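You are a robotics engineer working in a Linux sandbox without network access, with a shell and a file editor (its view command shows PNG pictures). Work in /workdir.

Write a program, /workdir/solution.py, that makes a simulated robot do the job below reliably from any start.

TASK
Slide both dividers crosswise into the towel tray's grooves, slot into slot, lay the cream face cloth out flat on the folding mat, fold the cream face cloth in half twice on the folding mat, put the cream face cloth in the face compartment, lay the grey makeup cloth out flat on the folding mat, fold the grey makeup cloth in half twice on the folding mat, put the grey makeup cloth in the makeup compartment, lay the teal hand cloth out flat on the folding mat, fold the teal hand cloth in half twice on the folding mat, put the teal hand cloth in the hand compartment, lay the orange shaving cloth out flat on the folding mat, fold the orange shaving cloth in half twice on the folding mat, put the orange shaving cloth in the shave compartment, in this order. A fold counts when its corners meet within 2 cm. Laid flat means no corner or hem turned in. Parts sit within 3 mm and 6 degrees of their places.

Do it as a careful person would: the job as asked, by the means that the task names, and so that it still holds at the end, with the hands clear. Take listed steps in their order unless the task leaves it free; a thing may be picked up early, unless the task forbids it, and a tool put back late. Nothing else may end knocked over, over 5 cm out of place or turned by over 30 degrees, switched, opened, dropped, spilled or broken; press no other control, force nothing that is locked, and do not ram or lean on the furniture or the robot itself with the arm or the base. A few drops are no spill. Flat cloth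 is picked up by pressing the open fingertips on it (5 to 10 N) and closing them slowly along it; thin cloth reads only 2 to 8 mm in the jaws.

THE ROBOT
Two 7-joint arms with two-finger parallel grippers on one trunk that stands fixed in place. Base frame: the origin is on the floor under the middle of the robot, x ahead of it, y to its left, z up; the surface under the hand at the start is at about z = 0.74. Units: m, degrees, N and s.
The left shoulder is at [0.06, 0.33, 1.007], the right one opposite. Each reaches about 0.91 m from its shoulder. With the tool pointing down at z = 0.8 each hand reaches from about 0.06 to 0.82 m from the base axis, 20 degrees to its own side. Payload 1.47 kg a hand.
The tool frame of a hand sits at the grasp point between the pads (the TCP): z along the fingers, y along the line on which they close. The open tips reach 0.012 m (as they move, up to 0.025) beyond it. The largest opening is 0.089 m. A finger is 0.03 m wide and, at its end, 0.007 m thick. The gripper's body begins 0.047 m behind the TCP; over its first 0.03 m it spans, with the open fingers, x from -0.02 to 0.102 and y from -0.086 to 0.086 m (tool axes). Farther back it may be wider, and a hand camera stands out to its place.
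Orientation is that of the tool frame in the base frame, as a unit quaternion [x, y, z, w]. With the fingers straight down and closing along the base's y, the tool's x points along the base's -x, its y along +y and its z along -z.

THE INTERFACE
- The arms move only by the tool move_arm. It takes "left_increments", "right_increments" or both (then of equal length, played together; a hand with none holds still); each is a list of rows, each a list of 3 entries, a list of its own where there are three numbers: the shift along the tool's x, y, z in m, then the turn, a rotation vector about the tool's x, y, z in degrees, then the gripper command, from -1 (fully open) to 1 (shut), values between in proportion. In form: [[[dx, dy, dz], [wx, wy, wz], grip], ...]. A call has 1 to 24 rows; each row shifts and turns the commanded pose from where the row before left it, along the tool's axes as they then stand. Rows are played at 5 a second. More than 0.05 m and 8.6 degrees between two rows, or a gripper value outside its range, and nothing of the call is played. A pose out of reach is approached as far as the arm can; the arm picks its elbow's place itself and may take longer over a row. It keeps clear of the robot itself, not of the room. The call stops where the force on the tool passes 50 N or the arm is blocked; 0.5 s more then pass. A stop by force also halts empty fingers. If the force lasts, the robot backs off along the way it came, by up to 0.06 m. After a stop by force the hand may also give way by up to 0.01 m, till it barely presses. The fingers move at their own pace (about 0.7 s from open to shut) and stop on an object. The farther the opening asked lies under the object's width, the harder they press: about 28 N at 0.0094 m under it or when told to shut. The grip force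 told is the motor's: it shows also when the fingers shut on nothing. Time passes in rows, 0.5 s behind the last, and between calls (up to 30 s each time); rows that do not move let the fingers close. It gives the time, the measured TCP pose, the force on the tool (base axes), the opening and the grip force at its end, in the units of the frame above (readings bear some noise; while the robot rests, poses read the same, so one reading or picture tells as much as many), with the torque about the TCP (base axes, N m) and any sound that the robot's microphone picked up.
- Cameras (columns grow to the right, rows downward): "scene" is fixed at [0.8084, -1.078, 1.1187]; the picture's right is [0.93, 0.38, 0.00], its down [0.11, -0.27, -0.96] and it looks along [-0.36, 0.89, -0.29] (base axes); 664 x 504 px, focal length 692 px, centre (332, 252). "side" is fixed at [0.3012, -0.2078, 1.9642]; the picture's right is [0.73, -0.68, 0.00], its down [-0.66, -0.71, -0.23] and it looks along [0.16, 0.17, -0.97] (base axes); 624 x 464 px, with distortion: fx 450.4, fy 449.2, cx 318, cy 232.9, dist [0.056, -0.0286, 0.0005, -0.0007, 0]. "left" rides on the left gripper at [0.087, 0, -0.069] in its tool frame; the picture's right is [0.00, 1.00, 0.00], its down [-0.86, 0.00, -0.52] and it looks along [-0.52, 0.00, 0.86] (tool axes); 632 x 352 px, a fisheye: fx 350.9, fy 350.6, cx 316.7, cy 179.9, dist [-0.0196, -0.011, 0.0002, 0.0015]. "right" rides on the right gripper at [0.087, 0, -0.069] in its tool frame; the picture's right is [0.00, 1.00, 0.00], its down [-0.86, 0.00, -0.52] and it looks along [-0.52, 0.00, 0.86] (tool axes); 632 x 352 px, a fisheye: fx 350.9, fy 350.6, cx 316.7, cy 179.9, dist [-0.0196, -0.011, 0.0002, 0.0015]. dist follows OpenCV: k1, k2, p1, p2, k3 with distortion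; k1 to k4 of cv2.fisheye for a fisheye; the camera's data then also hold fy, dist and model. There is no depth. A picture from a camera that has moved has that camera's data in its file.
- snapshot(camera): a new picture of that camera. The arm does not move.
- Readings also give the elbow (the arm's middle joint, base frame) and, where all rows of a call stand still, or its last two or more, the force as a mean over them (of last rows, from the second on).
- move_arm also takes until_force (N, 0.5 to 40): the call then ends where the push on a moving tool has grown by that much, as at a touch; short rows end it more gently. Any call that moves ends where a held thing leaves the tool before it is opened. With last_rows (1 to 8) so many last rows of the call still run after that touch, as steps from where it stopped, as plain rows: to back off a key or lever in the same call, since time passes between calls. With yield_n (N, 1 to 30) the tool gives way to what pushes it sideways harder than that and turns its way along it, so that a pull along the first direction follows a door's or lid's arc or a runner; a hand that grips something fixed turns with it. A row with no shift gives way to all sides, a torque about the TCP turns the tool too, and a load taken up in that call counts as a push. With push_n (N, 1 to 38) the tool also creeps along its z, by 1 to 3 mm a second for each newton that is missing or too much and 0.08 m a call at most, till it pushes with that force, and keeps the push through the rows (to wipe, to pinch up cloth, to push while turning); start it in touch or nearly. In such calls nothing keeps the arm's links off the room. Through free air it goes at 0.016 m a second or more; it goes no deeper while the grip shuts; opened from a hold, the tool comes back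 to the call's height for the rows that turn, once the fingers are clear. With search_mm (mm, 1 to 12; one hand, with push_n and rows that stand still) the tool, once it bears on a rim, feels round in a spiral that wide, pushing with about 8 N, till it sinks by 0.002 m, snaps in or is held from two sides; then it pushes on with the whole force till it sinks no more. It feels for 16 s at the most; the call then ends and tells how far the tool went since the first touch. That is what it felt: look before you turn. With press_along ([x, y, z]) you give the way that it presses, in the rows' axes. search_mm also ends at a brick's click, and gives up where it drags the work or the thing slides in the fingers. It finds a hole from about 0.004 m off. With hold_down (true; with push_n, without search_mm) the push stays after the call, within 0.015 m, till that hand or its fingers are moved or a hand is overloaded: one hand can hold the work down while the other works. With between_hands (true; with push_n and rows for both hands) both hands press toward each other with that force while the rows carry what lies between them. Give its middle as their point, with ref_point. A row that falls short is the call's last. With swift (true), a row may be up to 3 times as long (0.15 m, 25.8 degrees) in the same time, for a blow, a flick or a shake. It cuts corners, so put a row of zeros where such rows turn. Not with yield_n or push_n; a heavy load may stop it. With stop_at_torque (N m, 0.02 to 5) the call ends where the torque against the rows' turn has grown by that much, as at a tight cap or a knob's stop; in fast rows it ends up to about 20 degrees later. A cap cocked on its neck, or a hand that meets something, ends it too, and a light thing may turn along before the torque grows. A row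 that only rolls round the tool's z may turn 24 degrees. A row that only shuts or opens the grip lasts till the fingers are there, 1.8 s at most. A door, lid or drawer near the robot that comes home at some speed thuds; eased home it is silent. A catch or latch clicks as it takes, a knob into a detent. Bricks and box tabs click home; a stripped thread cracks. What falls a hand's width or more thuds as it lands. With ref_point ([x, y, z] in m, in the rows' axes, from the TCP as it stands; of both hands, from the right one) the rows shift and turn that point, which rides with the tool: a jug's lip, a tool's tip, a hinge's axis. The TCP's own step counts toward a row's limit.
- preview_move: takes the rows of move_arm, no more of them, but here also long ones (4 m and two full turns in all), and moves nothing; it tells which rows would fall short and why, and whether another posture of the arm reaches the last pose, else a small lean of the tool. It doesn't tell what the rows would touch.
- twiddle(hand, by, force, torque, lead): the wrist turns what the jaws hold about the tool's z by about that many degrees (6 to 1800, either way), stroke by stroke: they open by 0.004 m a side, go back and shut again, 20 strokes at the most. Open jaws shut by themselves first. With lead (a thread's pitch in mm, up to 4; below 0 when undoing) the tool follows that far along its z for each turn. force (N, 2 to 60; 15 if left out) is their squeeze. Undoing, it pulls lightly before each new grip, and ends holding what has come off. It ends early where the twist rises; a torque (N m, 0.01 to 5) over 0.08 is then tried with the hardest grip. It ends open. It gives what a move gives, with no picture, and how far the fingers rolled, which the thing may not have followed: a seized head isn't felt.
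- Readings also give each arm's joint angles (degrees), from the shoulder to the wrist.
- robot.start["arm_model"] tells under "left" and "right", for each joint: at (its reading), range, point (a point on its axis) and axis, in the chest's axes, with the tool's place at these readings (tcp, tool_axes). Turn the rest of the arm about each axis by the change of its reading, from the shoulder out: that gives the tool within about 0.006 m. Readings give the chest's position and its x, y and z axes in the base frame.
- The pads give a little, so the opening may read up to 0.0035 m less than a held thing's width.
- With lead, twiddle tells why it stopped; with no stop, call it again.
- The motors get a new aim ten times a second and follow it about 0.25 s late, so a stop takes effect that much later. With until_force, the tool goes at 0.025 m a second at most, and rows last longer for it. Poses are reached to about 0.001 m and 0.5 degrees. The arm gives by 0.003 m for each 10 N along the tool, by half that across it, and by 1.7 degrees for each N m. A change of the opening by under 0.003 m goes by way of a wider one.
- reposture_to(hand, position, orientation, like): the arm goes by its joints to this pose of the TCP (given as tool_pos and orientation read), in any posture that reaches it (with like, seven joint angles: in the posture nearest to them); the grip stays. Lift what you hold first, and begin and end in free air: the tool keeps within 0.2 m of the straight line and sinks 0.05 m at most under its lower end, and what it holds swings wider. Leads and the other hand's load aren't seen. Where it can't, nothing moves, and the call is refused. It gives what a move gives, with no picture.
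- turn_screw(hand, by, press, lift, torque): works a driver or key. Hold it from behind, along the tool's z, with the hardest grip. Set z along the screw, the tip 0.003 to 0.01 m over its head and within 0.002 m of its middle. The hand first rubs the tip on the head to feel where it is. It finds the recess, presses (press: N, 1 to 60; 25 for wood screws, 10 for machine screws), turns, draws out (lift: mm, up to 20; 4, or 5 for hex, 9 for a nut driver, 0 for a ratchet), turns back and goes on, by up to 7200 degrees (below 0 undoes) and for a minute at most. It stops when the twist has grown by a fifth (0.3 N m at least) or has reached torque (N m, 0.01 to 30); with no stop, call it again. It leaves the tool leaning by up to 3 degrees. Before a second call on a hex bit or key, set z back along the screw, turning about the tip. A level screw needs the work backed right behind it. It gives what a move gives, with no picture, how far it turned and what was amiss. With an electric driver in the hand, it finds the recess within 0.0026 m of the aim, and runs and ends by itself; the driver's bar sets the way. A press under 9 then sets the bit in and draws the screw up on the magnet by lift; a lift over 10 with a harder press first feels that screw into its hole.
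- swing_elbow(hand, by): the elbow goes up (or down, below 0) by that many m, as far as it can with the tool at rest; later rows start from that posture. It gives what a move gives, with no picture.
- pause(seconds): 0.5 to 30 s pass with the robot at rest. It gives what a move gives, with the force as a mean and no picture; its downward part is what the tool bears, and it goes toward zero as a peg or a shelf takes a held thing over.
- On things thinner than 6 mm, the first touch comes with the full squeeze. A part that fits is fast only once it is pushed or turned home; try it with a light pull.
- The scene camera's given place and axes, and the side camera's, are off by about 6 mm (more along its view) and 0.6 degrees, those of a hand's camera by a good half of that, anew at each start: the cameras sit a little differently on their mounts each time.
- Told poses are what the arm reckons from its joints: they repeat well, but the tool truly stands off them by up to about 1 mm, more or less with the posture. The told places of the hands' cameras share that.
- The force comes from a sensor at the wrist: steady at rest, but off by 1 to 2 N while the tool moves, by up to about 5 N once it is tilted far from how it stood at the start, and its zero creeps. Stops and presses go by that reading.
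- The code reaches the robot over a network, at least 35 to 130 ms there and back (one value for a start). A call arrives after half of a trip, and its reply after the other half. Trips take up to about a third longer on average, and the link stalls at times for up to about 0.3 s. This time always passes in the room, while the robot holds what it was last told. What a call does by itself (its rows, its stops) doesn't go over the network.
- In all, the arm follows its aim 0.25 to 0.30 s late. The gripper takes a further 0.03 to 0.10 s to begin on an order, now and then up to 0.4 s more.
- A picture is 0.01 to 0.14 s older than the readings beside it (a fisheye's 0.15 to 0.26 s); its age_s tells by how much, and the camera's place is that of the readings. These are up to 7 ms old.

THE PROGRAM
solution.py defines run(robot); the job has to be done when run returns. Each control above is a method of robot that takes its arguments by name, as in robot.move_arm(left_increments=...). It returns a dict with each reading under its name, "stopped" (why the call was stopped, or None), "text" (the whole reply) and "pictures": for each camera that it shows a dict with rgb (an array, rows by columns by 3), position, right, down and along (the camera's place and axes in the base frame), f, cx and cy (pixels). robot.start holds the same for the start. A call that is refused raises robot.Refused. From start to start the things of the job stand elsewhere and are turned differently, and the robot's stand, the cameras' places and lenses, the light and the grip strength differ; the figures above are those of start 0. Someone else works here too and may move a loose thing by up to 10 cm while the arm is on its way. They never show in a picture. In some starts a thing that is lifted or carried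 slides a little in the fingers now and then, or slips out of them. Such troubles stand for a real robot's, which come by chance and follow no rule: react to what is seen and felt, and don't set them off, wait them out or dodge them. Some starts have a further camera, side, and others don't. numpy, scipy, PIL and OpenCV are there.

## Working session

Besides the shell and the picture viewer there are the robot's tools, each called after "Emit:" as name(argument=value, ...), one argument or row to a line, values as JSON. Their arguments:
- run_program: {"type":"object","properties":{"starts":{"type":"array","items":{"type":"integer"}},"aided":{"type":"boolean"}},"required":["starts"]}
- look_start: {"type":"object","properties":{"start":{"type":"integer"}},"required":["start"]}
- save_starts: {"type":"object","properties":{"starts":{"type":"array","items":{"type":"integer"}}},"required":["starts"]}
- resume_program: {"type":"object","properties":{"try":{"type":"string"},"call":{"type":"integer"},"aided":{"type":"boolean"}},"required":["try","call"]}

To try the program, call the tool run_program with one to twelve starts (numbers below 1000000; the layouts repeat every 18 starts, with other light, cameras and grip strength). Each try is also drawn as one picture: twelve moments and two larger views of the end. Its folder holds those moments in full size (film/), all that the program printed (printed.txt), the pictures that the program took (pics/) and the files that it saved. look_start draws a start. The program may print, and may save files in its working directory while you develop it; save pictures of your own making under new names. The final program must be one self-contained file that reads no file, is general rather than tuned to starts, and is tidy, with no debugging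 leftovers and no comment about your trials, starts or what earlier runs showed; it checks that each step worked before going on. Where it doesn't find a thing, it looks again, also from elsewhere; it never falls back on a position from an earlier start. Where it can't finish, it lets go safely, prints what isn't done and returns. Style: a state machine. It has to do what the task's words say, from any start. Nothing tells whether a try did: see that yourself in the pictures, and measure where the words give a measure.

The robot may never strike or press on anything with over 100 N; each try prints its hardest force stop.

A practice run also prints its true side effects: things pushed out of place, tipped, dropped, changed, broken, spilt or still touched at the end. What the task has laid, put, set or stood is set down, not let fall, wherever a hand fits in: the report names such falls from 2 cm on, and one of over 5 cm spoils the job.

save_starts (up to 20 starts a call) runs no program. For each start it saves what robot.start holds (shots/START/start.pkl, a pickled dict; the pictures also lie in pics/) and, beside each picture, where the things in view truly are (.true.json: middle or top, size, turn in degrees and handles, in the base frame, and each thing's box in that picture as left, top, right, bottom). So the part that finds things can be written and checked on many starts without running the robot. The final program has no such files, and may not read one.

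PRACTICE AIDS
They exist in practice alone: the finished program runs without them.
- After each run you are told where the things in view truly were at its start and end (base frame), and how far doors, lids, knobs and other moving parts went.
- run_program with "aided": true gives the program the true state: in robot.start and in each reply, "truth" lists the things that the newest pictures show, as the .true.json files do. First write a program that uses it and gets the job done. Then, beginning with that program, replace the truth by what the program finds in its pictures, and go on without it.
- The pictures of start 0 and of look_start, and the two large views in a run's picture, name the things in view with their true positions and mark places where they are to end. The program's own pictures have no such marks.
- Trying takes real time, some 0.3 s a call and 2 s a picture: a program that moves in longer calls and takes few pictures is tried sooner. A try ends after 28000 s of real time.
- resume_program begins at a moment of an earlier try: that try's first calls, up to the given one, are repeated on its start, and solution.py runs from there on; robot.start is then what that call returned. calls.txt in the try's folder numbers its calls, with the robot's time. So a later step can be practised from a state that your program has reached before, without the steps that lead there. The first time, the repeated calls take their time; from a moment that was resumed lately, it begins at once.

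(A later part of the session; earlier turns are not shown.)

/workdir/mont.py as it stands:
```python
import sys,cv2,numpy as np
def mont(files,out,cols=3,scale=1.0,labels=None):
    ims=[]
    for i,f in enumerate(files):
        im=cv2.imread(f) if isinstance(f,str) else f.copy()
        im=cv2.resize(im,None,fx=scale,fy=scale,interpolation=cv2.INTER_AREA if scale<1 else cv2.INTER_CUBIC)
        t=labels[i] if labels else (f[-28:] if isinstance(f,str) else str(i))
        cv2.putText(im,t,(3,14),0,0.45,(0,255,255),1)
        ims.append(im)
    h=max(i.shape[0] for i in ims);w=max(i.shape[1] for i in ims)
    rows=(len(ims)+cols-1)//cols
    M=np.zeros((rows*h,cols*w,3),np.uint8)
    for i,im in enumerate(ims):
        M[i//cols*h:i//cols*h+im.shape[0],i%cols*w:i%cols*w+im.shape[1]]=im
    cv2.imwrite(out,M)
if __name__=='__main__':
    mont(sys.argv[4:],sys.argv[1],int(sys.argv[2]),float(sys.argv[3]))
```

```bash
cd /workdir; sed -n 1,340p src/g_job.py
```

```text
# ---------------------------------------------------------------- the job

T = dict(do_w=0.05, do_in=0.036, ou_w=0.045, sp_w=0.032, sp_in=0.028, f1_in=0.035, f1_left=0.009, f1_on=0.008, f1_deep=0.03, f1_step=0.003, f_z=0.004,
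         f1_w=0.026, rel_up=0.004, sm_back=0.05, sm_h=0.0045,
         f2_from_open=0.06, f2_on=0.009, f2_deep=0.03,
         st_off=0.055, st_deep=0.062, st_step=0.0095, st_fwd=0.002, st_turn=-3, st_z=0.026)


SURVEY_POSES = {"left": pose((0.5, 0.27), 1.17, 0, FULL_OPEN, (28, 0)), "right": pose((0.5, -0.33), 1.17, 0, FULL_OPEN, (28, 0))}
LOOK_SHIFTS = ((0.0, 0.0), (-0.08, 0.15), (-0.08, -0.15), (0.08, 0.0))


class State(Enum):
    SURVEY = auto()
    TAKE_DIVIDER = auto()
    INSERT_DIVIDER = auto()
    REGRIP_DIVIDER = auto()
    SEAT_DIVIDER = auto()
    FIND_CLOTH = auto()
    DRAW_OUT = auto()
    CLEAR_MAT = auto()
    OPEN_UP = auto()
    INSPECT = auto()
    SPREAD = auto()
    FOLD_ONCE = auto()
    FOLD_AGAIN = auto()
    STOW = auto()
    RECOVER = auto()
    REVIEW = auto()
    DONE = auto()


class Job:
    """The state machine: each state has a method of its name, which returns the next state."""

    def __init__(self, robot):
        self.robot = robot
        self.hands = Hands(robot)
        self.arms = self.hands.arms
        self.eyes = Eyes(robot, self.hands)
        self.todo = list(DIVIDERS) + list(COMPARTMENTS)
        self.visits = Counter()
        self.quarters, self.stands, self.places = {}, {}, {}
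        self.watched = self.watch_pose = self.cloth = self.corners = self.pair = self.mat_views = None
        self.trailing = CLOTH_SIDE - 0.016

    @property
    def item(self):
        return self.todo[0]

    @property
    def mat(self):
        return self.eyes.slabs["mat"]

    @property
    def tray(self):
        return self.eyes.slabs["tray"]

    def run(self):
        state = State.SURVEY
        try:
            while state is not State.DONE:
                state = self.step(state)
        except (Trouble, self.robot.Refused) as reason:
            print("Not done:", ", ".join(self.todo), "-", reason)
        self.withdraw()

    def step(self, state):
        key = state, len(self.todo)
        self.visits[key] += 1
        if self.visits[key] > (30 if state is State.INSPECT else 12):
            raise Trouble(f"no success at the step {state.name.lower()}")
        try:
            return getattr(self, state.name.lower())()
        except Interrupted:
            return State.RECOVER

    def tries(self, state):
        return self.visits[state, len(self.todo)]

    def next_item(self):
        self.todo.pop(0)
        if not self.todo:
            return State.REVIEW
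        return State.TAKE_DIVIDER if self.item in DIVIDERS else State.CLEAR_MAT

    def withdraw(self):
        """Sets down what is still held and takes the hands clear."""
        hands = self.hands
        holding = [hand for hand in HANDS if self.hands.holds(hand)]
        with suppress(Interrupted):
            if holding and self.item in DIVIDERS:
                self.stand_on_mat()
            elif holding:
                hands.move({hand: changed(hands.at[hand], z=MAT_Z + 0.03) for hand in holding}, until_force=8)
        hands.move({hand: changed(hands.at[hand], width=max(hands.at[hand][6], 0.025)) for hand in HANDS})
        hands.travel(**{hand: changed(hands.at[hand], z=max(hands.at[hand][2], 1.0)) for hand in HANDS})

    # ------------------------------------------------------------ looking

    def aside(self, hand):
        """Where a hand waits while the other one works on the mat."""
        return pose(self.mat.at(0.02, 0.42 * SIDE[hand]), 1.03, 60 * SIDE[hand], FULL_OPEN)

    def step_aside(self, hand):
        if not self.hands.arrived(hand, self.aside(hand)):
            self.hands.travel(**{hand: self.aside(hand)})

    def look_at_table(self, shift=(0.0, 0.0)):
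        return self.eyes.look(*HANDS, **{hand: shifted(SURVEY_POSES[hand], shift) for hand in HANDS})

    def look_at_mat(self):
        return self.eyes.look(*HANDS, **{hand: pose(self.mat.at(0, 0.125 * side), MAT_Z + 0.335, 90 * side,
                                                    FULL_OPEN, (0, 8 * side)) for hand, side in SIDE.items()})

    def above_tray(self, az):
        return self.arms["right"].overhead(self.tray.centre + 0.02 * direction(az), 1.04, az, 25)

    def look_at_tray(self, az, **others):
        """Measures the tray from above with the right hand's camera, following it if it was moved."""
        width = 0 if self.hands.holds("right") else FULL_OPEN
        for _ in range(4):
            before = self.tray.centre
            view, = self.eyes.look("right", right=changed(self.above_tray(az), width=width), **others)
            if self.eyes.update("tray", [view]) and distance(before, self.tray.centre) < 0.02:
                return view
        raise Trouble("the tray isn't in sight")

    def beside_tray(self):
        """A pose from which the left hand's camera watches the tray."""
        return pose(self.tray.centre + (0, 0.30), 1.0, 90, FULL_OPEN, (0, -22))

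    def watch_tray(self):
        """Follows small shifts of the tray with the left hand's camera; tells whether it is still near its place."""
        misfit, seen = fit_slab(self.tray, "tray", [self.eyes.snap("left")])
        before, self.watched = self.watched or seen, seen
        if misfit > 0.012 or distance(seen.centre, self.tray.centre) > 0.018 or abs(seen.yaw - self.tray.yaw) > 3:
            return False
        self.eyes.slabs["tray"] = self.tray.placed(*self.tray.centre + seen.centre - before.centre,
                                                   self.tray.yaw + seen.yaw - before.yaw)
        return True

    def survey(self):
        for hand in sorted(HANDS, key=lambda h: SIDE[h] * self.hands.at[h][1]):
            self.hands.reposture(hand, SURVEY_POSES[hand])
        views = self.look_at_table(LOOK_SHIFTS[(self.tries(State.SURVEY) - 1) % len(LOOK_SHIFTS)])
        if not all(self.eyes.update(name, views, afresh=True) for name in SLABS):
            return State.SURVEY
        views += self.look_at_mat()
        views += self.eyes.look(*HANDS, left=self.arms["left"].overhead(self.mat.centre, 1.0, -80),
                                right=self.above_tray(-90))
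        views += self.eyes.look("right", left=self.beside_tray(), right=self.above_tray(0))
        for az in (90, 150 + self.arms["right"].outward(self.tray.centre)):
            views += self.eyes.look("right", right=self.above_tray(az))
        self.eyes.update("tray", views[-4:], afresh=True)
        self.eyes.calibrate(views)
        if any(fit_slab(slab, name, views)[0] > 0.003 for name, slab in self.eyes.slabs.items()):
            return State.SURVEY
        self.eyes.mark_table()
        self.quarters = read_labels(views[-3], self.tray)
        self.stands = dict.fromkeys(DIVIDERS, self.eyes.spot_dividers(views[:2]))
        self.note_cloths(views[:2])
        return State.TAKE_DIVIDER

    def note_cloths(self, views):
        grid = table_grid(0.76)
        rgb = composite(views, grid)
        for colour in COMPARTMENTS:
            blob = grid.blob(shows(rgb, colour) & (self.eyes.table.outside(grid.xy) < -0.01), 0.04)
            self.places[colour] = grid.xy[blob].mean(0) if blob.any() else None

    # ------------------------------------------------------------ dividers

    def groove_azimuth(self):
        """The hand's azimuth along the grooves of the divider whose turn it is."""
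        return self.arms["right"].azimuth(self.tray.centre, self.tray.yaw + 90 * (self.item == "short") + 35, 180) - 35

    def aim_at_tray(self):
        """Measures the tray with the hand turned as it will be for the divider, and begins to watch it."""
        self.look_at_tray(self.groove_azimuth(), left=self.beside_tray())
        if distance(self.hands.at["left"][:2], self.beside_tray()[:2]) > 0.02:
            self.hands.travel(left=self.beside_tray())
        self.watched, self.watch_pose = None, self.hands.at["left"]
        self.watch_tray()

    def take_divider(self):
        """Finds the divider where it was last seen standing, or else searches the table, and lifts it by its middle."""
        arm = self.arms["right"]
        shift = np.array(LOOK_SHIFTS[(self.tries(State.TAKE_DIVIDER) - 1) % len(LOOK_SHIFTS)])
        self.aim_at_tray()
        centre, yaw = self.stands[self.item]
        if self.mat.local(centre)[1] > -0.3:
            self.hands.travel(left=self.aside("left"))
        view, = self.eyes.look("right", right=arm.overhead(centre + shift * (0.4, 0.05), 0.93,
                                                           arm.azimuth(centre, yaw + 90, 180), 31))
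        divider = find_divider(view, DIVIDERS[self.item], centre, lambda xy: self.tray.outside(xy) > 0.003)
        if divider is None:
            self.stands[self.item] = self.eyes.spot_dividers(self.look_at_table(shift))
        elif self.lift_divider(divider.centre, divider.yaw):
            return State.INSERT_DIVIDER
        return State.TAKE_DIVIDER

    def lift_divider(self, centre, yaw):
        arm, hands = self.arms["right"], self.hands
        az = arm.azimuth(centre, yaw + 35, 180) - 35
        place = centre - GRIP_OFFSET[self.item] * direction(az)
        grip = pose(place, DIVIDER_Z - GRIP_DEPTH, az, 0.019, arm.lean(place))
        hands.travel(right=backed(grip, 0.045))
        if not hands.move(dict(right=grip, step=0.005), until_force=5):
            return False
        hands.move(dict(right=changed(grip, width=0), rows=2))
        if not 0.002 < hands.width("right") < 0.009:
            hands.move(dict(right=grip))
            return False
        hands.carry(dict(right=backed(hands.at["right"], 0.03), step=0.015),
                    dict(right=changed(hands.at["right"], z=0.845), step=0.025))
        return True

    def insert_divider(self):
        """Wiggles one end into its groove, keeps it pushed against the wall, and wiggles the other end in."""
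        hands, half = self.hands, DIVIDERS[self.item] / 2
        ahead, aside = DIP_OFFSETS[self.tries(State.REGRIP_DIVIDER) % len(DIP_OFFSETS)]

        def holding(farther, z, pitch, sway=0.0, **pace):
            """The leg that brings the divider's leading lower corner to this height, so much farther than it dips."""
            az = self.groove_azimuth()
            corner = self.tray.centre + (half + ahead + farther) * direction(az) + (aside + sway) * direction(az + 90)
            p = pose(corner, z, az, 0, -pitch * direction(az))
            p[:3] -= rotation_of(p).apply([half + GRIP_OFFSET[self.item], 0, DIVIDER_HEIGHT - GRIP_DEPTH])
            return dict(right=p, **pace)

        def wiggle(first, last, swings):
            return [holding(*stage, 0.0025 * np.sin(k * np.pi / 4), step=0.005)
                    for k, stage in enumerate(np.linspace(first, last, 8 * swings + 1))]

        hover, dipped = holding(0, RIM_Z + 0.02, 5), RIM_Z - 0.014
        hands.carry(hover, dict(hover, left=self.watch_pose))
        if not self.watch_tray():
            self.aim_at_tray()
            return State.INSERT_DIVIDER
        hands.resync("right", 0)
        free = hands.torque("right")
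        entered = hands.move(hover, *wiggle((0, RIM_Z, 5), (0, dipped, 5), 2), until_force=7)
        torque = hands.torque("right") - free
        self.note("dip", entered, torque)
        if not entered or torque[:2] @ direction(self.groove_azimuth() + 90) < -0.2:
            return State.REGRIP_DIVIDER
        hands.move(holding(0.005, dipped, 4, step=0.002), *wiggle((0.0065, dipped, 2.5), (0.009, dipped, 0), 2), until_force=12)
        self.note("level", hands.force("right"), hands.torque("right") - free)
        hands.move(holding(0.0085, FLOOR_Z - 0.002, 0, step=0.005), until_force=8)
        height = hands.position("right")[2] + GRIP_DEPTH - DIVIDER_Z
        self.note("down", height, hands.force("right"))
        if height > 0.014 and hands.holds("right"):
            return State.REGRIP_DIVIDER
        hands.move(dict(right=changed(hands.at["right"], width=0.02)))
        return State.SEAT_DIVIDER

    def regrip_divider(self):
        """Stands the divider on the mat, which sets it level again, and takes it anew at the full depth."""
        hands = self.hands
        if not self.hands.holds("right"):
            raise Interrupted
        self.stand_on_mat()
        grip = changed(hands.at["right"], z=MAT_Z + DIVIDER_HEIGHT - GRIP_DEPTH, width=0.009)
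        hands.move(dict(right=changed(hands.at["right"], width=0.009)), dict(right=grip, rows=3),
                   dict(right=changed(grip, width=0), rows=2))
        hands.carry(dict(right=changed(grip, z=0.845, width=0), step=0.025))
        return State.INSERT_DIVIDER

    def stand_on_mat(self):
        hands = self.hands
        hands.carry(dict(right=changed(hands.at["right"], z=0.845), step=0.015))
        hands.travel(left=self.aside("left"))
        over = pose(self.mat.at(-0.09, -0.015), 0.845, hands.at["right"][3], 0)
        hands.carry(dict(right=over), dict(right=changed(over, z=0.80), step=0.025))
        hands.move(dict(right=changed(over, z=MAT_Z + 0.015), step=0.005), until_force=8)

    def note(self, *what):
        pass

    def seat_divider(self):
        """Presses the divider home near both ends, which also measures its height, and looks at it."""
        hands, az = self.hands, self.groove_azimuth()
        middle, heights = hands.at["right"][:2] + GRIP_OFFSET[self.item] * direction(az), []
        for side in (1, -1):
            over = pose(middle + 0.11 * side * direction(az), DIVIDER_Z + 0.035, az, 0)
            hands.move(dict(right=changed(hands.at["right"], z=over[2]), step=0.02), dict(right=over, rows=3))
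            hands.move(dict(right=changed(over, z=DIVIDER_Z - 0.008), step=0.005), until_force=6)
            heights.append(hands.position("right")[2] - DIVIDER_Z)
        self.note("seat", np.round(heights, 4))
        view = self.look_at_tray(0)
        if max(heights) > 0.004 and self.lift_divider(middle, az):
            return State.REGRIP_DIVIDER
        if np.abs(heights).max() < 0.004 and self.divider_sits(self.item, view):
            return self.next_item()
        return State.TAKE_DIVIDER

    def divider_sits(self, name, view):
        """Whether the divider's top edge, less yellow than the tray, runs along the tray's middle line."""
        strip = Grid(self.tray.centre, (0.15, 0.02), DIVIDER_Z, yaw=self.tray.yaw + 90 * (name == "short"))
        halves = np.array([np.nanmedian(half, 0) for half in np.array_split(tones(view.sample(strip.points))[..., 2], 2)])
        dips = ndimage.uniform_filter1d(np.percentile(halves, 70, axis=1)[:, None] - halves, 5)
        self.note("sits", dips.max(1), dips.argmax(1) - 20)
        return dips.max(1).min() > 0.09 and np.abs(dips.argmax(1) - 20).max() <= 4

    # ------------------------------------------------------------ gripping cloth

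    def pinch(self, **poses):
        """Presses the open fingertips on the cloth and closes them along it."""
        hands = self.hands
        start = {hand: backed(p, 0.010) for hand, p in poses.items()}
        shut = {hand: changed(p, width=0) for hand, p in start.items()}
        hands.travel(**start)
        hands.move(dict(start, rows=3), dict({h: changed(p, az=p[3] + 1.5) for h, p in shut.items()}, rows=5),
                   dict(shut, rows=3), push_n=7)
        self.note("pinch", *[hands.width(hand) for hand in poses])
        if not all(hands.holds(hand) for hand in poses):
            raise Interrupted

    def scoop(self, edges, inward, depth, thickness):
        """Takes all layers at an edge: one fingertip presses on them while the other closes in from the mat.

        edges maps each hand to its place on the edge and its azimuth."""
        def closing(share, **pace):
            width = (depth + 0.006) * share
            gap = max(width, 1.7 * thickness)
            lean = inward * np.degrees(np.arcsin(thickness / (gap + 0.007)))
            return dict({hand: pose(edge + inward * (depth - gap / 2), MAT_Z + thickness / 2 + 0.004, az, width, lean)
                         for hand, (edge, az) in edges.items()}, **pace)

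        hands = self.hands
        hands.travel(**{hand: self.aside(hand) for hand in HANDS} | closing(1))
        hands.move(closing(1, rows=4), *map(closing, np.linspace(0.88, 0, 8)), closing(0, rows=3), push_n=7)
        self.note("scoop", *[hands.width(hand) for hand in edges])
        if not all(hands.holds(hand) for hand in edges):
            raise Interrupted

    def let_go(self, holding, outward, width=0.02, sweep=0.035):
        """Opens, and strokes outward with the inner finger, which turns the held hem out."""
        at = {hand: shifted(self.hands.at[hand], (width - 0.02) / 2 * outward, width=width) for hand in holding}
```

```bash
cd /workdir; sed -n 340,670p src/g_job.py; cat src/dev.py src/q.py src/x2.py src/x3.py
```

```text
        at = {hand: shifted(self.hands.at[hand], (width - 0.02) / 2 * outward, width=width) for hand in holding}
        self.hands.move(dict({h: shifted(p, z=T["rel_up"]) for h, p in at.items()}, rows=3),
                        dict({h: shifted(p, sweep * outward, 2 * T["rel_up"]) for h, p in at.items()}, step=0.01),
                        dict({h: shifted(p, 1.15 * sweep * outward, 0.06) for h, p in at.items()}, step=0.03))

    def lay_down(self, span, length):
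        """Lifts the cloth by both hands till it hangs free, and draws it down across the mat, away from the robot."""
        hands, mat = self.hands, self.mat
        first = dict(hands.at)
        line = first["left"][:2] - first["right"][:2]
        turn = wrap(mat.yaw + 90 - heading(line))
        begin = mat.local((first["left"][:2] + first["right"][:2]) / 2)

        def both(middle, height, share=1.0, **pace):
            reach = direction(heading(line) + turn * share) * np.interp(share, (0, 1), (np.linalg.norm(line), span)) / 2
            places = {hand: mat.at(middle) + side * reach for hand, side in SIDE.items()}
            return dict({hand: pose(xy, MAT_Z + height, first[hand][3] + turn * share, 0, first[hand][4:6] * (1 - share))
                         for hand, xy in places.items()}, **pace)

        hands.carry(*[both(begin + ((-0.05, 0) - begin) * s, 0.22 * s, s * s) for s in (0.2, 0.4, 0.6, 0.8, 1.0)],
                    both((-0.19, 0), 0.27), both((-0.19, 0), 0.27))
        end = length - 0.135
        hands.carry(both((end - 0.035, 0), 0.06, step=0.035), both((end, 0), 0.012, step=0.025))
        self.let_go(HANDS, mat.axes[0])

    def recover(self):
        """Sets down on the mat whatever is still held after a broken-off move."""
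        holding = [hand for hand in HANDS if self.hands.holds(hand)]
        if self.item in DIVIDERS:
            if holding:
                return State.REGRIP_DIVIDER
            self.stands[self.item] = self.hands.at["right"][:2], self.hands.at["right"][3]
            return State.TAKE_DIVIDER
        hands = self.hands
        raised = [hand for hand in holding if hands.at[hand][2] > MAT_Z + 0.04]
        if len(raised) == 2:
            self.lay_down(distance(hands.at["left"][:2], hands.at["right"][:2]), 0.23)
        elif raised:
            self.step_aside(other(raised[0]))
            self.trail(raised[0], hands.at[raised[0]][3])
            return State.OPEN_UP
        else:
            shut = [hand for hand in HANDS if hands.at[hand][6] == 0] or HANDS
            self.places[self.item] = np.mean([hands.at[hand][:2] for hand in shut], 0)
            self.let_go(shut, np.zeros(2), width=0.05)
        return State.FIND_CLOTH

    # ------------------------------------------------------------ laying out

    def intruder(self):
        """The colour, outline and innermost point of another cloth that reaches onto the mat, or None."""
        for colour in self.todo[1:]:
            cloth = self.eyes.cloth(colour, self.mat_views, self.mat.centre)
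            if cloth and self.mat.outside(cloth.points).min() < -0.016:
                return colour, cloth, cloth.points[self.mat.outside(cloth.points).argmin()]
        return None

    def clear_mat(self):
        """Lifts the tip of another cloth off the mat."""
        if len(self.todo) > 1 and self.tries(State.CLEAR_MAT) < 8:
            self.measure_mat()
            if intruder := self.intruder():
                colour, cloth, tip = intruder
                x, y = self.mat.local(cloth.centre)
                axis, hand = int(y - 0.035 > x), "left" if self.mat.local(tip)[1] > -0.05 else "right"
                way = self.mat.axes[axis] * (self.mat.half[axis] + 0.01 - self.mat.local(tip)[axis])
                near = cloth.points[np.linalg.norm(cloth.points - tip, axis=1) < 0.05].mean(0)
                place = tip + 0.03 * unit(near - tip)
                self.step_aside(other(hand))
                self.pinch(**{hand: pose(place, MAT_Z, self.arms[hand].azimuth(place, heading(way), 180), 0.04)})
                held = self.hands.at[hand]
                self.hands.carry({hand: shifted(held, way / 2, np.linalg.norm(way) / 2), "step": 0.02},
                                 {hand: shifted(held, way, 0.015), "step": 0.02})
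                self.let_go([hand], np.zeros(2), width=0.04)
                self.places[colour] = cloth.centre + way / 2
                return State.CLEAR_MAT
        return State.FIND_CLOTH

    def find_cloth(self):
        """Looks down on the cloth where it was last seen, or else searches the table for it."""
        for shift in LOOK_SHIFTS:
            for height in (0.98, 1.02, 1.08):
                place = self.places[self.item]
                if place is None:
                    break
                hand = "left" if self.mat.local(place)[1] > 0 else "right"
                views = self.eyes.look(hand, **{hand: self.arms[hand].overhead(place, height),
                                                other(hand): self.aside(other(hand))})
                if self.see_cloth(views, place):
                    return State.DRAW_OUT
            self.note_cloths(self.look_at_table(shift))
        raise Trouble(f"the {self.item} cloth isn't in sight")

    def see_cloth(self, views, place):
        """Notes the cloth's outline and place; tells whether all that lies on the table is in sight."""
        self.cloth = self.eyes.cloth(self.item, views, place)
        self.places[self.item] = self.cloth and self.cloth.centre
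        return bool(self.cloth) and (self.eyes.table.outside(self.cloth.cut.reshape(-1, 2)) < -0.002).sum() < 60

    def draw_out(self):
        """Picks the cloth up by its plainest corner and trails it over the mat."""
        def worth(choice):
            corner, hand = choice
            lean = np.linalg.norm(self.arms[hand].lean(corner.tip))
            return (corner.merit - 0.012 * lean - (lean > 32) - (self.tray.outside(corner.tip) < 0.035)
                    - 0.003 * np.linalg.norm(self.trail_poses(hand, 0)[0][4:6])
                    + 0.02 * SIDE[hand] * np.sign(self.mat.local(corner.tip)[1]))

        corners = self.cloth.corners() or [Corner(self.cloth.points, self.cloth.points[:, 0].argmax())]
        corner, hand = max(((c, hand) for c in corners for hand in HANDS), key=worth)
        arm, place = self.arms[hand], corner.tip + T["do_in"] * corner.inward
        lean = arm.lean(place)
        az = arm.outward(place) if np.linalg.norm(lean) > 4 else arm.azimuth(place, heading(corner.inward), 180)
        self.note("corner", hand, corner.tip, round(corner.merit, 2), lean)
        self.step_aside(other(hand))
        self.pinch(**{hand: pose(place, self.ground(place), az, T["do_w"], lean)})
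        way = (((place + self.cloth.centre) / 2, 0.95), (self.cloth.centre + 0.4 * (self.mat.centre - self.cloth.centre), 1.12))
        self.hands.carry(*[{hand: pose(xy, z, az, 0, arm.lean(xy, z))} for xy, z in way])
        self.trail(hand, az + self.mat.yaw - 90 * SIDE[hand] - heading(corner.inward))
        return State.OPEN_UP

    def ground(self, xy):
        return MAT_Z if self.mat.outside(xy) < 0.01 else TABLE_Z

    def trail_poses(self, hand, az):
        arm = self.arms[hand]
        way = [(self.mat.at(0.0, 0.04 + SIDE[hand] * y), MAT_Z + z) for y, z in ((-0.18, 0.375), (0.08, 0.06), (0.195, 0.03))]
        az = arm.outward(way[1][0]) + np.clip(wrap(az - arm.outward(way[1][0])), -135, 135)
        return [pose(xy, z, az, 0, arm.lean(xy, z)) for xy, z in way]

    def trail(self, hand, az):
        """Draws the hanging cloth down along the mat toward the hand's own side; its lowest corner trails behind."""
        first, *rest = self.trail_poses(hand, az)
        self.hands.carry({hand: first}, swift=True)
        self.hands.carry(*[{hand: p, "step": 0.04} for p in rest])
        self.places[self.item] = self.mat.at(0, 0.04)

    def open_up(self):
        """The free hand takes the hem near the trailing corner; laid down by both, the cloth shows a whole edge."""
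        holder = next(hand for hand in HANDS if self.hands.at[hand][6] == 0)
        hand, held = other(holder), self.hands.at[holder][:2]
        side = SIDE[hand]
        views = self.eyes.look(hand, **{hand: pose(held + 0.35 * side * self.mat.axes[1], 0.98, 90 * side, FULL_OPEN,
                                                   (0, 8 * side))})
        self.see_cloth(views, self.mat.centre)
        corners = [c for c in self.cloth.corners() if distance(c.tip, held) > 0.24] if self.cloth else []
        if not corners:
            self.let_go([holder], -side * self.mat.axes[1], sweep=0.01)
            return State.INSPECT
        corner = max(corners, key=lambda c: distance(c.tip, held) + 0.03 * c.merit)
        way = 1 if corner.on_length > corner.back_length else -1
        before, hem, after = np.take(self.cloth.points, corner.index + way * np.array([60, 72, 84]), 0, mode="wrap")
        place = hem + 0.018 * way * left_of(unit(after - before))
        self.note("hem", corner.tip, round(corner.angle), corner.on_length, corner.back_length, round(distance(corner.tip, held), 3))
        az = 90 * side + wrap(heading(place - held) - 90 * side)
        self.pinch(**{hand: pose(place, self.ground(place), self.within_wrist(hand, place, az), T["ou_w"])})
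        self.lay_down(distance(place, held) - 0.005, 0.23)
        return State.INSPECT

    def within_wrist(self, hand, place, az):
        """The azimuth, or its opposite where the wrist can't turn so far."""
        turn = az - self.arms[hand].outward(place)
        return az if abs(turn) < 165 else az - 180 * np.sign(turn)

    def measure_mat(self):
        self.mat_views, before = self.look_at_mat(), self.mat.centre
        if self.eyes.update("mat", self.mat_views) and distance(before, self.mat.centre) > 0.02:
            self.mat_views = self.look_at_mat()

    def measure_on_mat(self):
        self.measure_mat()
        return self.see_cloth(self.mat_views, self.mat.centre)

    def rectangle(self):
        """Notes the cloth's corners (far left, near left, near right, far right); returns their sides and the stray."""
        corners, stray = self.cloth.quadrangle()
        self.corners = np.roll(corners, -int(self.mat.local(corners).sum(1).argmax()), 0)
        sides = np.linalg.norm(self.corners - np.roll(self.corners, -1, 0), axis=1)
        self.note("rect", self.mat.local(self.corners).round(3).tolist(), sides.round(3), round(stray, 4), round(self.cloth.area, 4))
        return sides, stray

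    def inspect(self):
        """Decides whether the cloth lies flat on the mat, can be spread by one edge, or has to be drawn out anew."""
        if not self.measure_on_mat():
            return State.FIND_CLOTH
        sides, stray = self.rectangle()
        askew = wrap(heading(self.corners[0] - self.corners[1]) - self.mat.yaw)
        if stray < 0.008 and np.abs(sides - CLOTH_SIDE).max() < 0.011 and abs(askew) < 12:
            if self.mat.outside(self.corners).max() < 0 and self.mat.outside(self.corners[1]) < -0.012:
                return State.FOLD_ONCE
            self.trailing -= 0.7 * np.clip(self.mat.local(self.corners.mean(0))[0] - 0.002, -0.02, 0.02)
        self.pair = self.best_edge()
        return State.SPREAD if self.pair else State.DRAW_OUT

    def best_edge(self):
        """The two corners, in counter-clockwise order, that most likely have one whole hem between them."""
        best, corners = (0.12, None), self.cloth.corners()
        for a in corners:
            for b in corners:
                hem, chord = self.cloth.stretch(a.index, b.index), distance(a.tip, b.tip)
                if 0.215 < chord < CLOTH_SIDE + 0.012 and len(hem) < 290:
                    worth = (np.sqrt((a.merit + 0.03) * (b.merit + 0.03)) * np.exp(-((chord - CLOTH_SIDE) / 0.035) ** 2)
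                             * (1 - 0.8 * self.mat.local((a.tip + b.tip) / 2)[0]))
                    if worth > best[0] and min(self.tray.outside(a.tip), self.tray.outside(b.tip)) > 0.02:
                        best = worth, (a, b)
        self.note("edge", round(best[0], 2), best[1] and [c.tip for c in best[1]])
        return best[1]

    def spread(self):
        """Takes two neighbouring corners and lays the cloth down flat."""
        a, b = self.pair
        grips = [(a.tip + T["sp_in"] * a.on + 0.012 * left_of(a.on), -a.on),
                 (b.tip + T["sp_in"] * b.back - 0.012 * left_of(b.back), -b.back)]
        grips = dict(zip(HANDS, sorted(grips, key=lambda grip: -grip[0][1])))
        poses = {}
        for hand, (place, outward) in grips.items():
            az = self.within_wrist(hand, place, 90 * SIDE[hand] + wrap(heading(outward) - 90 * SIDE[hand]))
            poses[hand] = pose(place, self.ground(place), az, T["sp_w"], self.arms[hand].lean(place))
        self.pinch(**poses)
        self.lay_down(max(distance(grips["left"][0], grips["right"][0]), CLOTH_SIDE - 0.008 - 2 * T["sp_in"]), self.trailing)
        return State.INSPECT

    # ------------------------------------------------------------ folding and stowing

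    def fold_over(self, ends, layers):
        """Carries the held hem over in an arch to the given places, lets it go there and smooths it out."""
        first = {hand: self.hands.at[hand] for hand in ends}
        ways = {hand: ends[hand] - first[hand][:2] for hand in ends}
        way = np.mean(list(ways.values()), 0)
        top = 0.425 * np.linalg.norm(way)
        self.hands.carry(*[dict({hand: shifted(p, ways[hand] * share, z, lean=p[4:6] * (1 - share))
                                 for hand, p in first.items()}, step=0.025)
                           for share, z in ((0.4, top), (0.6, top), (1.0, T["f_z"] * layers))])
        self.note("held")
        self.let_go(ends, unit(way), 0.045, 0.0)
        self.note("free")
        self.smooth({hand: end - T["sm_back"] * unit(way) for hand, end in ends.items()}, unit(way), layers)

    def smooth(self, pins, outward, layers, stroke=0.07):
        """Pins the layers with one fingertip, so that they can't shift, and strokes the hem flat with the other."""
        def opening(width, z=0.0, **pace):
            lean = outward * np.degrees(np.arcsin(T["sm_h"] / (width + 0.007)))
            return dict({hand: pose(pin + outward * width / 2, MAT_Z + 0.0029 * layers + T["sm_h"] / 2 + z,
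                                    self.hands.at[hand][3], width, lean) for hand, pin in pins.items()}, **pace)

        self.hands.move(opening(0.01, 0.05, rows=2), opening(0.01, 0.015, rows=2), opening(0.01, rows=2), opening(0.01),
                        *map(opening, np.linspace(0.01, stroke, 8)), opening(stroke, rows=2),
                        opening(stroke, 0.015), opening(stroke, 0.06))

    def fold_once(self):
        """Both hands bring the far corners onto the near ones."""
        far_left, near_left, near_right, far_right = self.corners
        edges, ends = {}, {}
        for hand, far, near in (("left", far_left, near_left), ("right", far_right, near_right)):
            outward, way = SIDE[hand] * unit(far_left - far_right), unit(near - far)
            edges[hand] = far - T["f1_in"] * outward, heading(outward)
            ends[hand] = near - T["f1_in"] * outward - (T["f1_deep"] - T["f1_on"]) * way - T["f1_left"] * left_of(way)
        self.scoop(edges, way, T["f1_deep"], T["f1_step"])
        self.fold_over(ends, 2)
        self.note("f1")
        if not self.measure_on_mat():
            return State.FIND_CLOTH
        sides, stray = self.rectangle()
        if stray > 0.02 or np.abs(sides - CLOTH_SIDE * np.array([0.5, 1, 0.5, 1])).max() > 0.02:
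            return State.INSPECT
        return State.FOLD_AGAIN

    def fold_again(self):
        """The right hand brings the right end, both layers, onto the left end."""
        far_left, near_left, near_right, far_right = self.corners
        edge = near_right + T["f2_from_open"] * unit(far_right - near_right)
        goal = near_left + T["f2_from_open"] * unit(far_left - near_left)
        way = unit(goal - edge)
        self.scoop({"right": (edge, heading(way) - 90)}, way, T["f2_deep"], 0.007)
        self.fold_over({"right": goal - (T["f2_deep"] - T["f2_on"]) * way}, 4)
        self.note("f2")
        if not self.measure_on_mat():
            return State.FIND_CLOTH
        sides, stray = self.rectangle()
        if stray > 0.03 or np.abs(sides - CLOTH_SIDE / 2).max() > 0.03:
            return State.INSPECT
        return State.STOW

    def stow(self):
        """Takes the folded cloth by all its layers and lays it into its compartment."""
        self.look_at_tray(0, left=self.aside("left"))
        middle = self.tray.at(self.quarters[COMPARTMENTS[self.item]] * (self.tray.half / 2 - 0.0028))
        self.transfer(middle, self.tray.yaw)
        view = self.look_at_tray(0)
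        self.see_cloth([view], middle)
        return self.next_item()

    def transfer(self, middle, yaw):
        hands = self.hands
        far_left, near_left, near_right, far_right = self.corners
        ahead = unit(far_left + far_right - near_left - near_right)
        self.scoop({"right": (near_left + T["st_off"] * unit(near_right - near_left), heading(ahead) + 90)}, ahead,
                   T["st_deep"], T["st_step"])
        held = hands.at["right"]
        hands.carry(*[dict(right=shifted(held, way * ahead, z), step=0.025)
                      for way, z in ((0.014, 0.036), (0.06, 0.09), (0.06, 0.17))])
        self.lay_in(middle, wrap(yaw, 90), Slab(self.corners.mean(0), heading(ahead), (0, 0), 0).local(held[:2]))

    def lay_in(self, middle, yaw, grip):
        """Trails the hanging cloth in over the compartment's far wall, which keeps its layers taut."""
        ahead = direction(yaw)
        place = Slab(middle + T["st_fwd"] * ahead, yaw, (0, 0), 0).at(grip)

        def over(way, z, **pace):
            return dict(right=pose(place + way * ahead, FLOOR_Z + z, yaw + 90 + T["st_turn"], 0), **pace)

        self.hands.carry(over(0.125, 0.17, step=0.04))
        self.note("hang")
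        self.hands.carry(*[over(*stage, step=0.02) for stage in ((0.125, 0.10), (0.05, 0.07), (0.02, 0.05), (0, T["st_z"]))])
        self.note("held")
        self.let_go(["right"], -ahead, 0.055, 0.0)
        self.note("laid")
        self.smooth({"right": place}, -ahead, 5, 0.055)
        self.note("smoothed")

    def review(self):
        return State.DONE


def run(robot):
    Job(robot).run()
import time, os, pickle, re
START = int(re.findall(r'start(\d+)', os.getcwd())[-1]) if 'start' in os.getcwd() else 0
class Spy:
    def __init__(s, robot):
        s.r = robot; s.start = robot.start; s.Refused = robot.Refused; s.log = [('start', {}, robot.start)]; s.t0 = time.time()
        s.f = open('trace.txt', 'w'); s.T = {}; s.note(robot.start); s.now = robot.start.get('time', 0)
        if 'arm_model' not in s.start:
            s.start = dict(s.start); s.start.update(robot.pause(seconds=0.5)); s.start['arm_model'] = pickle.load(open('/workdir/shots/0/start.pkl', 'rb'))['arm_model']
    def note(s, r):
        for t in r.get('truth') or []: s.T[t['name']] = t
    def truth(s, name):
        for k, t in s.T.items():
            if name in k: return t
    def say(s, *a):
        print(*a, file=s.f, flush=True)
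    def __getattr__(s, name):
        def f(**kw):
            t = time.time()
            try: r = getattr(s.r, name)(**kw)
            except s.r.Refused as e:
                s.say('REFUSED', name, e); raise
            s.log.append((name, kw, r)); s.note(r); s.now = r.get('time', s.now)
            hs = [h for h in ('left', 'right') if h + '_increments' in kw or kw.get('hand') == h]
            ex = {k: v for k, v in r.items() if not k.startswith(('left_', 'right_', 'chest')) and k not in ('stopped', 'text', 'time', 'truth', 'pictures', 'taken') and 'joints allow' not in k}
            s.say(f"#{len(s.log)-1} {name[:4]} t={s.now} w={time.time()-t:.0f}", *[f"{k[:1] if 'incr' in k else k}={len(v) if 'incr' in k else v}" for k, v in kw.items() if k not in ('position','orientation','like')],
                  *[f"{h[0].upper()}{r[h+'_tool_pos']} F{r[h+'_force']} w{r[h+'_grip_width']} g{r[h+'_finger_force']}".replace(', ', ',') for h in hs if h+'_tool_pos' in r], (r.get('stopped') or '')[:90], ex or '')
            return r
        return f
    def dump(s):
        pickle.dump(s.log, open('log.pkl', 'wb')); print('wall', round(time.time() - s.t0), 'began', time.strftime('%H:%M:%S', time.gmtime(s.t0)))
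def save_eyes(E):
    pickle.dump(dict(white=E.white,mount=E.mount,slabs={k:(s.centre,s.yaw,s.half,s.z) for k,s in E.slabs.items()}),open('eyes.pkl','wb'))
np.set_printoptions(precision=4,suppress=True,linewidth=200,legacy='1.25')
import traceback
DATA=[]
class Dev(Job):
    SNAP=('held','scoop','free','f1','f2','laid'); LIMIT=900; LOOPS=4
    def true(s):
        S=s.robot
        t=S.truth(s.item) if s.todo else None
        if not t: return ''
        if s.item in DIVIDERS:
            tr=S.truth('face compartment'); return f"{((np.array(t['centre'])-tr['top']-[.0905,-.0855,.0225])*1e3).round(1)} yaw{t['yaw']} tilt{t['tilt']} trayyaw{tr['yaw']}"
        c=np.array(t['own_corners']); m=np.array(S.truth('folding mat')['top']); d=np.sort([distance(c[i],c[j]) for i in range(4) for j in range(i)])
        return f"{((c-m)*1e3).round().astype(int).tolist()} open{t['lies_open']} top{round((t['top_z']-.743)*1e3)} d{(d*1e3).round().astype(int).tolist()}".replace(', ',',')
    def rec(s,tag,*a):
        t=s.robot.truth(s.item) if s.todo else None
        if t and 'own_corners' in t:
            DATA.append(dict(item=s.item,tag=tag,a=a,call=len(s.robot.log)-1,t=s.robot.now,c=np.array(t['own_corners'])-s.robot.truth('folding mat')['top'],top=t['top_z']-.743,open=t['lies_open'],T=dict(T),seen=None if s.corners is None else s.mat.local(s.corners),mid=t['centre'],comp=s.robot.truth(COMPARTMENTS[s.item]+' comp')['top']))
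            pickle.dump(DATA,open('data.pkl','wb'))
    def note(s,*a):
        s.rec(*a)
        s.robot.say('   .',*[round(x,4) if isinstance(x,float) else x for x in a],'|',s.true() if a[0] not in ('rect','edge') else '')
        if s.SNAP and a[0] in s.SNAP: s.robot.snapshot(camera='right' if a[0]!='hang' else 'scene')
    def tune(s): pass
    def step(s,state):
        S=s.robot; item=s.todo[0] if s.todo else ''
        if state is State.FIND_CLOTH and not s.tries(state): s.tune()
        if S.now>s.LIMIT or os.path.exists('/workdir/STOP'): raise Trouble('dev limit')
        if item in COMPARTMENTS and max(s.tries(State.DRAW_OUT),s.tries(State.SPREAD))>s.LOOPS and state is State.INSPECT: raise Trouble('dev loops')
        if item in DIVIDERS and s.tries(state)>4: raise Trouble('dev loops')
        n=super().step(state)
        keep=s.todo; s.todo=[item] if item else []; s.rec(state.name,n.name); S.say(f'@{len(S.log)-1} t={S.now:.0f}',item,state.name,'->',n.name,s.true()); s.todo=keep
        if state is State.SURVEY:
            save_eyes(s.eyes); t=S.truth('folding mat')
            if t and len(s.eyes.slabs)>1: S.say('   . cal',*[(((s.eyes.slabs[n].centre-t['top'][:2]-o)*1e3).round(1),round(s.eyes.slabs[n].yaw,2)) for n,o in (('mat',0),('tray',[.065,-.39]))])
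        return n
def run(robot):
    cv2.setNumThreads(1)
    S = Spy(robot)
    try: Exp(S).run()
    except Exception: S.say(traceback.format_exc()); print('CRASH',traceback.format_exc()[-400:])
    finally: S.dump()
def restore(s,run):
    d=pickle.load(open(f'/workdir/runs/{run}/eyes.pkl','rb')); E=s.eyes; E.white,E.mount=d['white'],d['mount']; E.slabs={k:Slab(*v) for k,v in d['slabs'].items()}; E.mark_table()
    s.quarters={'face':np.array([-1,1]),'makeup':np.array([-1,-1]),'hand':np.array([1,1]),'shave':np.array([1,-1])}
class Exp(Dev):
    SNAP=('scoop','held','laid')
    def true(s):
        c=np.array(s.robot.truth('cream')['own_corners'])*1e3
        return str([(c[i]-c[3]).round().astype(int).tolist() for i in (2,1,0)])
    def run(s):
        restore(s,'018_start3010'); s.todo=['cream']; H=s.hands
        for kind,depth,lean in (('s',.055,0),('s',.055,25),('s',.055,25),('m',.062,0),('m',.062,0)):
            s.measure_on_mat(); s.rectangle(); s.note(kind,depth,lean)
            fl,nl,nr,fr=s.corners; ahead=unit(fl+fr-nl-nr)
            edge,inw,az=((nr+fr)/2,left_of(ahead),heading(ahead)) if kind=='s' else (nl+.055*unit(nr-nl),ahead,heading(ahead)+90)
            s.scoop({'right':(edge,az)},inw,depth,.012); held=H.at['right']
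            to=direction(90*round(heading(inw)/90)); az=90*round(az/90); place=s.mat.at(-.04,.03)-.02*to
            H.carry(*[dict(right=shifted(held,w*inw,z),step=.025) for w,z in ((.014,.036),(.06,.09),(.06,.17))],dict(right=pose(place+.135*to,MAT_Z+.17,az,0)))
            s.note('hang')
            H.carry(*[dict(right=pose(place+w*to,MAT_Z+z,az,0,lean*to),step=.02) for w,z in ((.135,.11),(.045,.05),(.01,.03),(0,.024))]); s.note('held')
            s.let_go(['right'],-to,.04 if kind=='s' else .055,0); s.note('laid')
VAR=dict(f1_deep=(.024,.032),f2_deep=(.031,.034),st_off=(.05,.064),st_deep=(.06,.068))
class Exp(Dev):
    LIMIT=850; SNAP=('held',); LOOPS=3
    def tune(s):
        k=(START%6)*4+list(COMPARTMENTS).index(s.item); r=np.random.default_rng(5)
        for n,v in VAR.items(): T[n]=v[r.permutation(24)[k]%len(v)]
    def close(s,tag,hand,floor):
        c=np.array(s.robot.truth(s.item)['own_corners'])[:,:2].mean(0)
        for n,o,h,l in (('A',0,.27,12),('B',.04,.18,0)):
            s.eyes.look(hand,**{hand:camera_pose(c+(-o,o),floor+h,90,l)}); s.rec(tag+n)
    def next_item(s):
        if s.item in COMPARTMENTS: s.close('t','right',FLOOR_Z)
        return super().next_item()
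```

```bash
cd /workdir; grep -n -B4 -A4 "passed its limit" runs/034*/trace.txt | cut -c1-260; cat st.py; cat lib.py
```

```text
runs/034_start3125/trace.txt-252-   . held | [[-115,-120,19],[-131,-128,3],[-124,130,3],[-98,130,20]] open0.46 top39 d[24,31,251,251,258,261]
runs/034_start3125/trace.txt-253-#175 snap t=358.6 w=1 camera=right  
runs/034_start3125/trace.txt-254-#176 move t=359.6 w=5 l=6 r=6 L[0.2494,0.2508,0.7762] F[-1.4,-1.6,1.9] w0.0304 g0.0 R[0.2452,0.063,0.776] F[1.0,0.2,1.1] w0.0304 g0.3  {'left hand out of reach, approached as far as the arm can': "row 2 (row 2: the arm would me
runs/034_start3125/trace.txt-255-   . free | [[-118,-121,14],[-131,-128,3],[-124,130,3],[-102,127,30]] open0.47 top39 d[18,35,249,251,258,258]
runs/034_start3125/trace.txt:256:#177 move t=361.8 w=11 l=19 r=19 L[0.305,0.2481,0.8123] F[-0.3,-0.4,-0.3] w0.0092 g0.0 R[0.2986,0.0633,0.7724] F[-2.5,-0.1,5.8] w0.0112 g4.8 stopped in row 5 (right hand): the force on the tool passed its limit at 56 N (the rea
runs/034_start3125/trace.txt-257-   . f1 | [[-79,-116,14],[-127,-127,3],[-125,129,3],[-135,120,14]] open0.51 top26 d[17,50,243,247,250,256]
runs/034_start3125/trace.txt-258-#178 move t=364.0 w=5 l=8 r=8 swift=True L[0.3666,0.2739,1.0957] F[-0.9,-0.2,-0.5] w0.0884 g0.1 R[0.3661,0.0257,1.0959] F[0.2,-0.4,0.3] w0.0887 g0.0  {'stops so far': '1, the hardest at 56 N'}
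runs/034_start3125/trace.txt-259-#179 move t=364.8 w=1 l=1 L[0.3667,0.2738,1.0956] F[-0.9,-0.1,-0.3] w0.0884 g0.0  {'stops so far': '1, the hardest at 56 N'}
runs/034_start3125/trace.txt-260-#180 repo t=365.9 w=1 hand=left L[0.3649,0.2724,1.09] F[-0.4,-0.1,0.0] w0.0884 g0.0  {'stops so far': '1, the hardest at 56 N'}
--
runs/034_start3126/trace.txt-339-@233 t=489 teal INSPECT -> FOLD_ONCE [[129,127,3],[139,-124,4],[-116,-135,3],[-128,123,4]] open1.0 top11 d[251,255,257,258,359,364]
runs/034_start3126/trace.txt-340-#234 move t=492.0 w=3 l=8 r=8 swift=True L[0.5344,0.1421,0.7728] F[0.7,0.1,-0.2] w0.038 g0.1 R[0.5429,-0.0398,0.7729] F[-0.7,-0.2,-0.2] w0.0376 g0.0  
runs/034_start3126/trace.txt-341-#235 move t=500.5 w=30 l=15 r=15 push_n=7 L[0.5264,0.1418,0.7687] F[5.0,0.4,5.8] w0.0075 g11.2 R[0.5549,-0.0397,0.7702] F[40.4,10.4,-3.6] w0.0192 g22.0  
runs/034_start3126/trace.txt-342-   . scoop 0.0075 0.0192 | [[110,124,11],[148,-122,6],[-103,-139,4],[-127,118,3]] open0.97 top19 d[237,249,252,258,339,365]
runs/034_start3126/trace.txt:343:#236 move t=501.4 w=4 l=12 r=12 L[0.5229,0.1417,0.7741] F[0.6,0.5,1.8] w0.0052 g5.9 R[0.5541,-0.0402,0.7708] F[-0.1,-1.5,0.8] w0.012 g3.2 stopped in row 2 (right hand): the force on the tool passed its limit at 70 N (the readin
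runs/034_start3126/trace.txt-344-@236 t=501 teal FOLD_ONCE -> RECOVER [[105,125,15],[147,-115,6],[-99,-141,3],[-127,116,3]] open0.95 top24 d[232,244,247,259,335,358]
runs/034_start3126/trace.txt-345-#237 move t=503.8 w=8 l=6 r=6 L[0.5215,0.1412,0.8294] F[0.5,0.1,-0.3] w0.0504 g0.1 R[0.5526,-0.0399,0.8307] F[-0.3,0.0,0.0] w0.0504 g0.2  {'stops so far': '1, the hardest at 70 N'}
runs/034_start3126/trace.txt-346-@237 t=504 teal RECOVER -> FIND_CLOTH [[123,128,5],[155,-119,2],[-99,-141,3],[-127,116,3]] open0.98 top11 d[249,250,255,259,349,367]
runs/034_start3126/trace.txt-347-#238 move t=506.7 w=3 l=11 r=11 swift=True L[0.4336,0.4695,1.0412] F[0.7,0.0,-0.5] w0.0888 g0.0 R[0.4998,0.0242,0.9932] F[-0.7,-0.5,0.3] w0.0884 g0.0  {'stops so far': '1, the hardest at 70 N'}
--
runs/034_start3129/trace.txt-323-@222 t=431 teal INSPECT -> FOLD_ONCE [[140,126,9],[129,-126,9],[-127,-116,3],[-113,142,4]] open1.0 top9 d[252,254,256,258,360,361]
runs/034_start3129/trace.txt-324-#223 move t=434.0 w=7 l=8 r=8 swift=True L[0.5972,0.1886,0.7731] F[-0.7,0.4,0.0] w0.0301 g0.1 R[0.587,0.0076,0.7725] F[0.6,-0.2,0.3] w0.0301 g0.1  
runs/034_start3129/trace.txt-325-#224 move t=438.0 w=18 l=15 r=15 push_n=7 L[0.6082,0.1889,0.7701] F[32.5,-5.7,-0.3] w0.014 g21.6 R[0.5837,0.0088,0.7719] F[3.5,-0.2,7.2] w0.0036 g22.8  
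runs/034_start3129/trace.txt-326-   . scoop 0.014 0.0036 | [[151,122,13],[118,-124,18],[-126,-111,3],[-98,144,4]] open0.97 top18 d[245,248,250,257,344,362]
runs/034_start3129/trace.txt:327:#225 move t=438.9 w=5 l=13 r=13 L[0.6051,0.1888,0.7726] F[-1.6,0.7,0.6] w0.0052 g15.5 R[0.5783,0.0102,0.7793] F[0.9,0.5,0.9] w0.0032 g22.6 stopped in row 2 (left hand): the force on the tool passed its limit at 54 N (the readin
runs/034_start3129/trace.txt-328-@225 t=439 teal FOLD_ONCE -> RECOVER [[141,119,17],[112,-123,25],[-125,-109,3],[-95,146,4]] open0.93 top25 d[238,238,244,257,340,351]
runs/034_start3129/trace.txt-329-#226 move t=441.1 w=7 l=6 r=6 L[0.6056,0.1887,0.83] F[-0.3,0.9,-0.3] w0.0504 g0.0 R[0.5779,0.0089,0.8353] F[0.5,-0.1,-0.4] w0.05 g0.1  {'stops so far': '1, the hardest at 54 N'}
runs/034_start3129/trace.txt-330-@226 t=441 teal RECOVER -> FIND_CLOTH [[155,122,12],[127,-124,7],[-125,-109,3],[-94,146,4]] open0.97 top12 d[248,250,252,257,349,363]
runs/034_start3129/trace.txt-331-#227 move t=443.7 w=3 l=10 r=10 swift=True L[0.5481,0.1175,0.9904] F[-0.7,-1.0,-1.2] w0.0887 g0.0 R[0.486,-0.3218,1.0421] F[0.2,-0.3,-0.3] w0.0887 g0.1  {'stops so far': '1, the hardest at 54 N'}
from lib import *
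import sys
def trials(pat):
    out=[]
    for d in sorted(glob.glob(f'/workdir/runs/{pat}*/data.pkl')):
        D=pickle.load(open(d,'rb')); cur=None
        for e in D:
            if e['tag']=='INSPECT' and e['a'][0]=='FOLD_ONCE':
                c=e['c']; idx=[int((c[:,:2]@s).argmax()) for s in ((1,1),(-1,1),(-1,-1),(1,-1))]
                cur=dict(run=d.split('/')[-2],item=e['item'],idx=idx,T=e['T'],S={}); out.append(cur); st='flat'
            elif e['tag'] in('INSPECT','FIND_CLOTH','RECOVER'):
                if cur is not None and cur['item']==e['item']: cur['end']=e['tag']
                cur=None
            if cur is not None:
                tag=e['tag']
                while tag in cur['S']: tag+='+'
                cur['S'][tag]=dict(e,c=e['c'][cur['idx']]*1e3)
    return out
def spread(c,n=2): return max(np.linalg.norm((c[i]-c[j])[:n]) for i in range(4) for j in range(i))
def f(v): return '('+','.join(f'{x:.0f}' for x in v)+')'
def rel(c): return ''.join(f(np.r_[(c[i]-c[1])[:2]]) for i in (0,3,2))+f'={spread(c):.0f}/{spread(c,3):.0f}'
if __name__=='__main__':
    tr=trials(sys.argv[1]); keys=[k for k in tr[0]['T'] if len({t['T'][k] for t in tr})>1]; vals={k:sorted({t['T'][k] for t in tr}) for k in keys}; print(vals)
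    for t in tr:
        S=t['S']; o=[t['run'][9:],t['item'][:2],''.join(str(vals[k].index(t['T'][k])) for k in keys)]
        if 'FOLD_ONCE' in S: c=S['FOLD_ONCE']['c']; o+=['1:'+f(c[0]-c[1])+f(c[3]-c[2])]
        for n in sys.argv[2:] or ('FOLD_AGAIN','laid','STOW'):
            if n in S: o+=[n[:1]+':'+rel(S[n]['c'])+f"h{S[n]['top']*1e3:.0f}"]
        print(*o,t.get('end',''))
import glob,pickle,json
exec(''.join(open(f).read() for f in sorted(glob.glob('/workdir/src/[a-z]_*.py'))))
from mont import mont
def truth(s):
    T={}
    for f in glob.glob(f'/workdir/shots/{s%18}/pics/*.true.json'):
        for t in json.load(open(f))['things']: T[t['name']]=t
    return T
def load(r): return pickle.load(open(f'/workdir/runs/{r}/log.pkl','rb'))
def u8(a): return np.nan_to_num(a).clip(0,255).astype(np.uint8)[...,::-1].copy()
np.set_printoptions(precision=3,suppress=True,linewidth=200)
class Replay:
    """Eyes on a logged run"""
    def __init__(s,run):
        s.L=load(run); s.start=s.L[0][2]; s.H=Hands(s); s.E=Eyes(s,s.H)
        try: d=pickle.load(open(f'/workdir/runs/{run}/eyes.pkl','rb')); s.E.white,s.E.mount=d['white'],d['mount']; s.E.slabs={k:Slab(*v) for k,v in d['slabs'].items()}
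        except FileNotFoundError: pass
    def snapshot(s,camera): return s.L[s.i][2]
    def view(s,i):
        s.i=i; s.H.reading=[r for n,k,r in s.L[:i+1] if 'left_tool_pos' in r][-1]
        return s.E.snap(list(s.L[i][2]['pictures'])[0])
    def truth(s,i,name):
        for n,k,r in s.L[i::-1]:
            for t in r.get('truth') or []:
                if name in t['name']: return t
def show(rgb): return u8(rgb*170)
PAL=np.array([[200,200,200],[90,60,40],[40,120,160],[170,240,250],[140,120,120],[130,140,20],[20,90,230],[20,70,90],[0,0,120],[255,0,255],[0,255,0]],np.uint8)
def lab(rgb):
    o=np.zeros(rgb.shape,np.uint8)
    for i,n in enumerate(TONES): o[shows(rgb,n)]=PAL[i]
    return o
```

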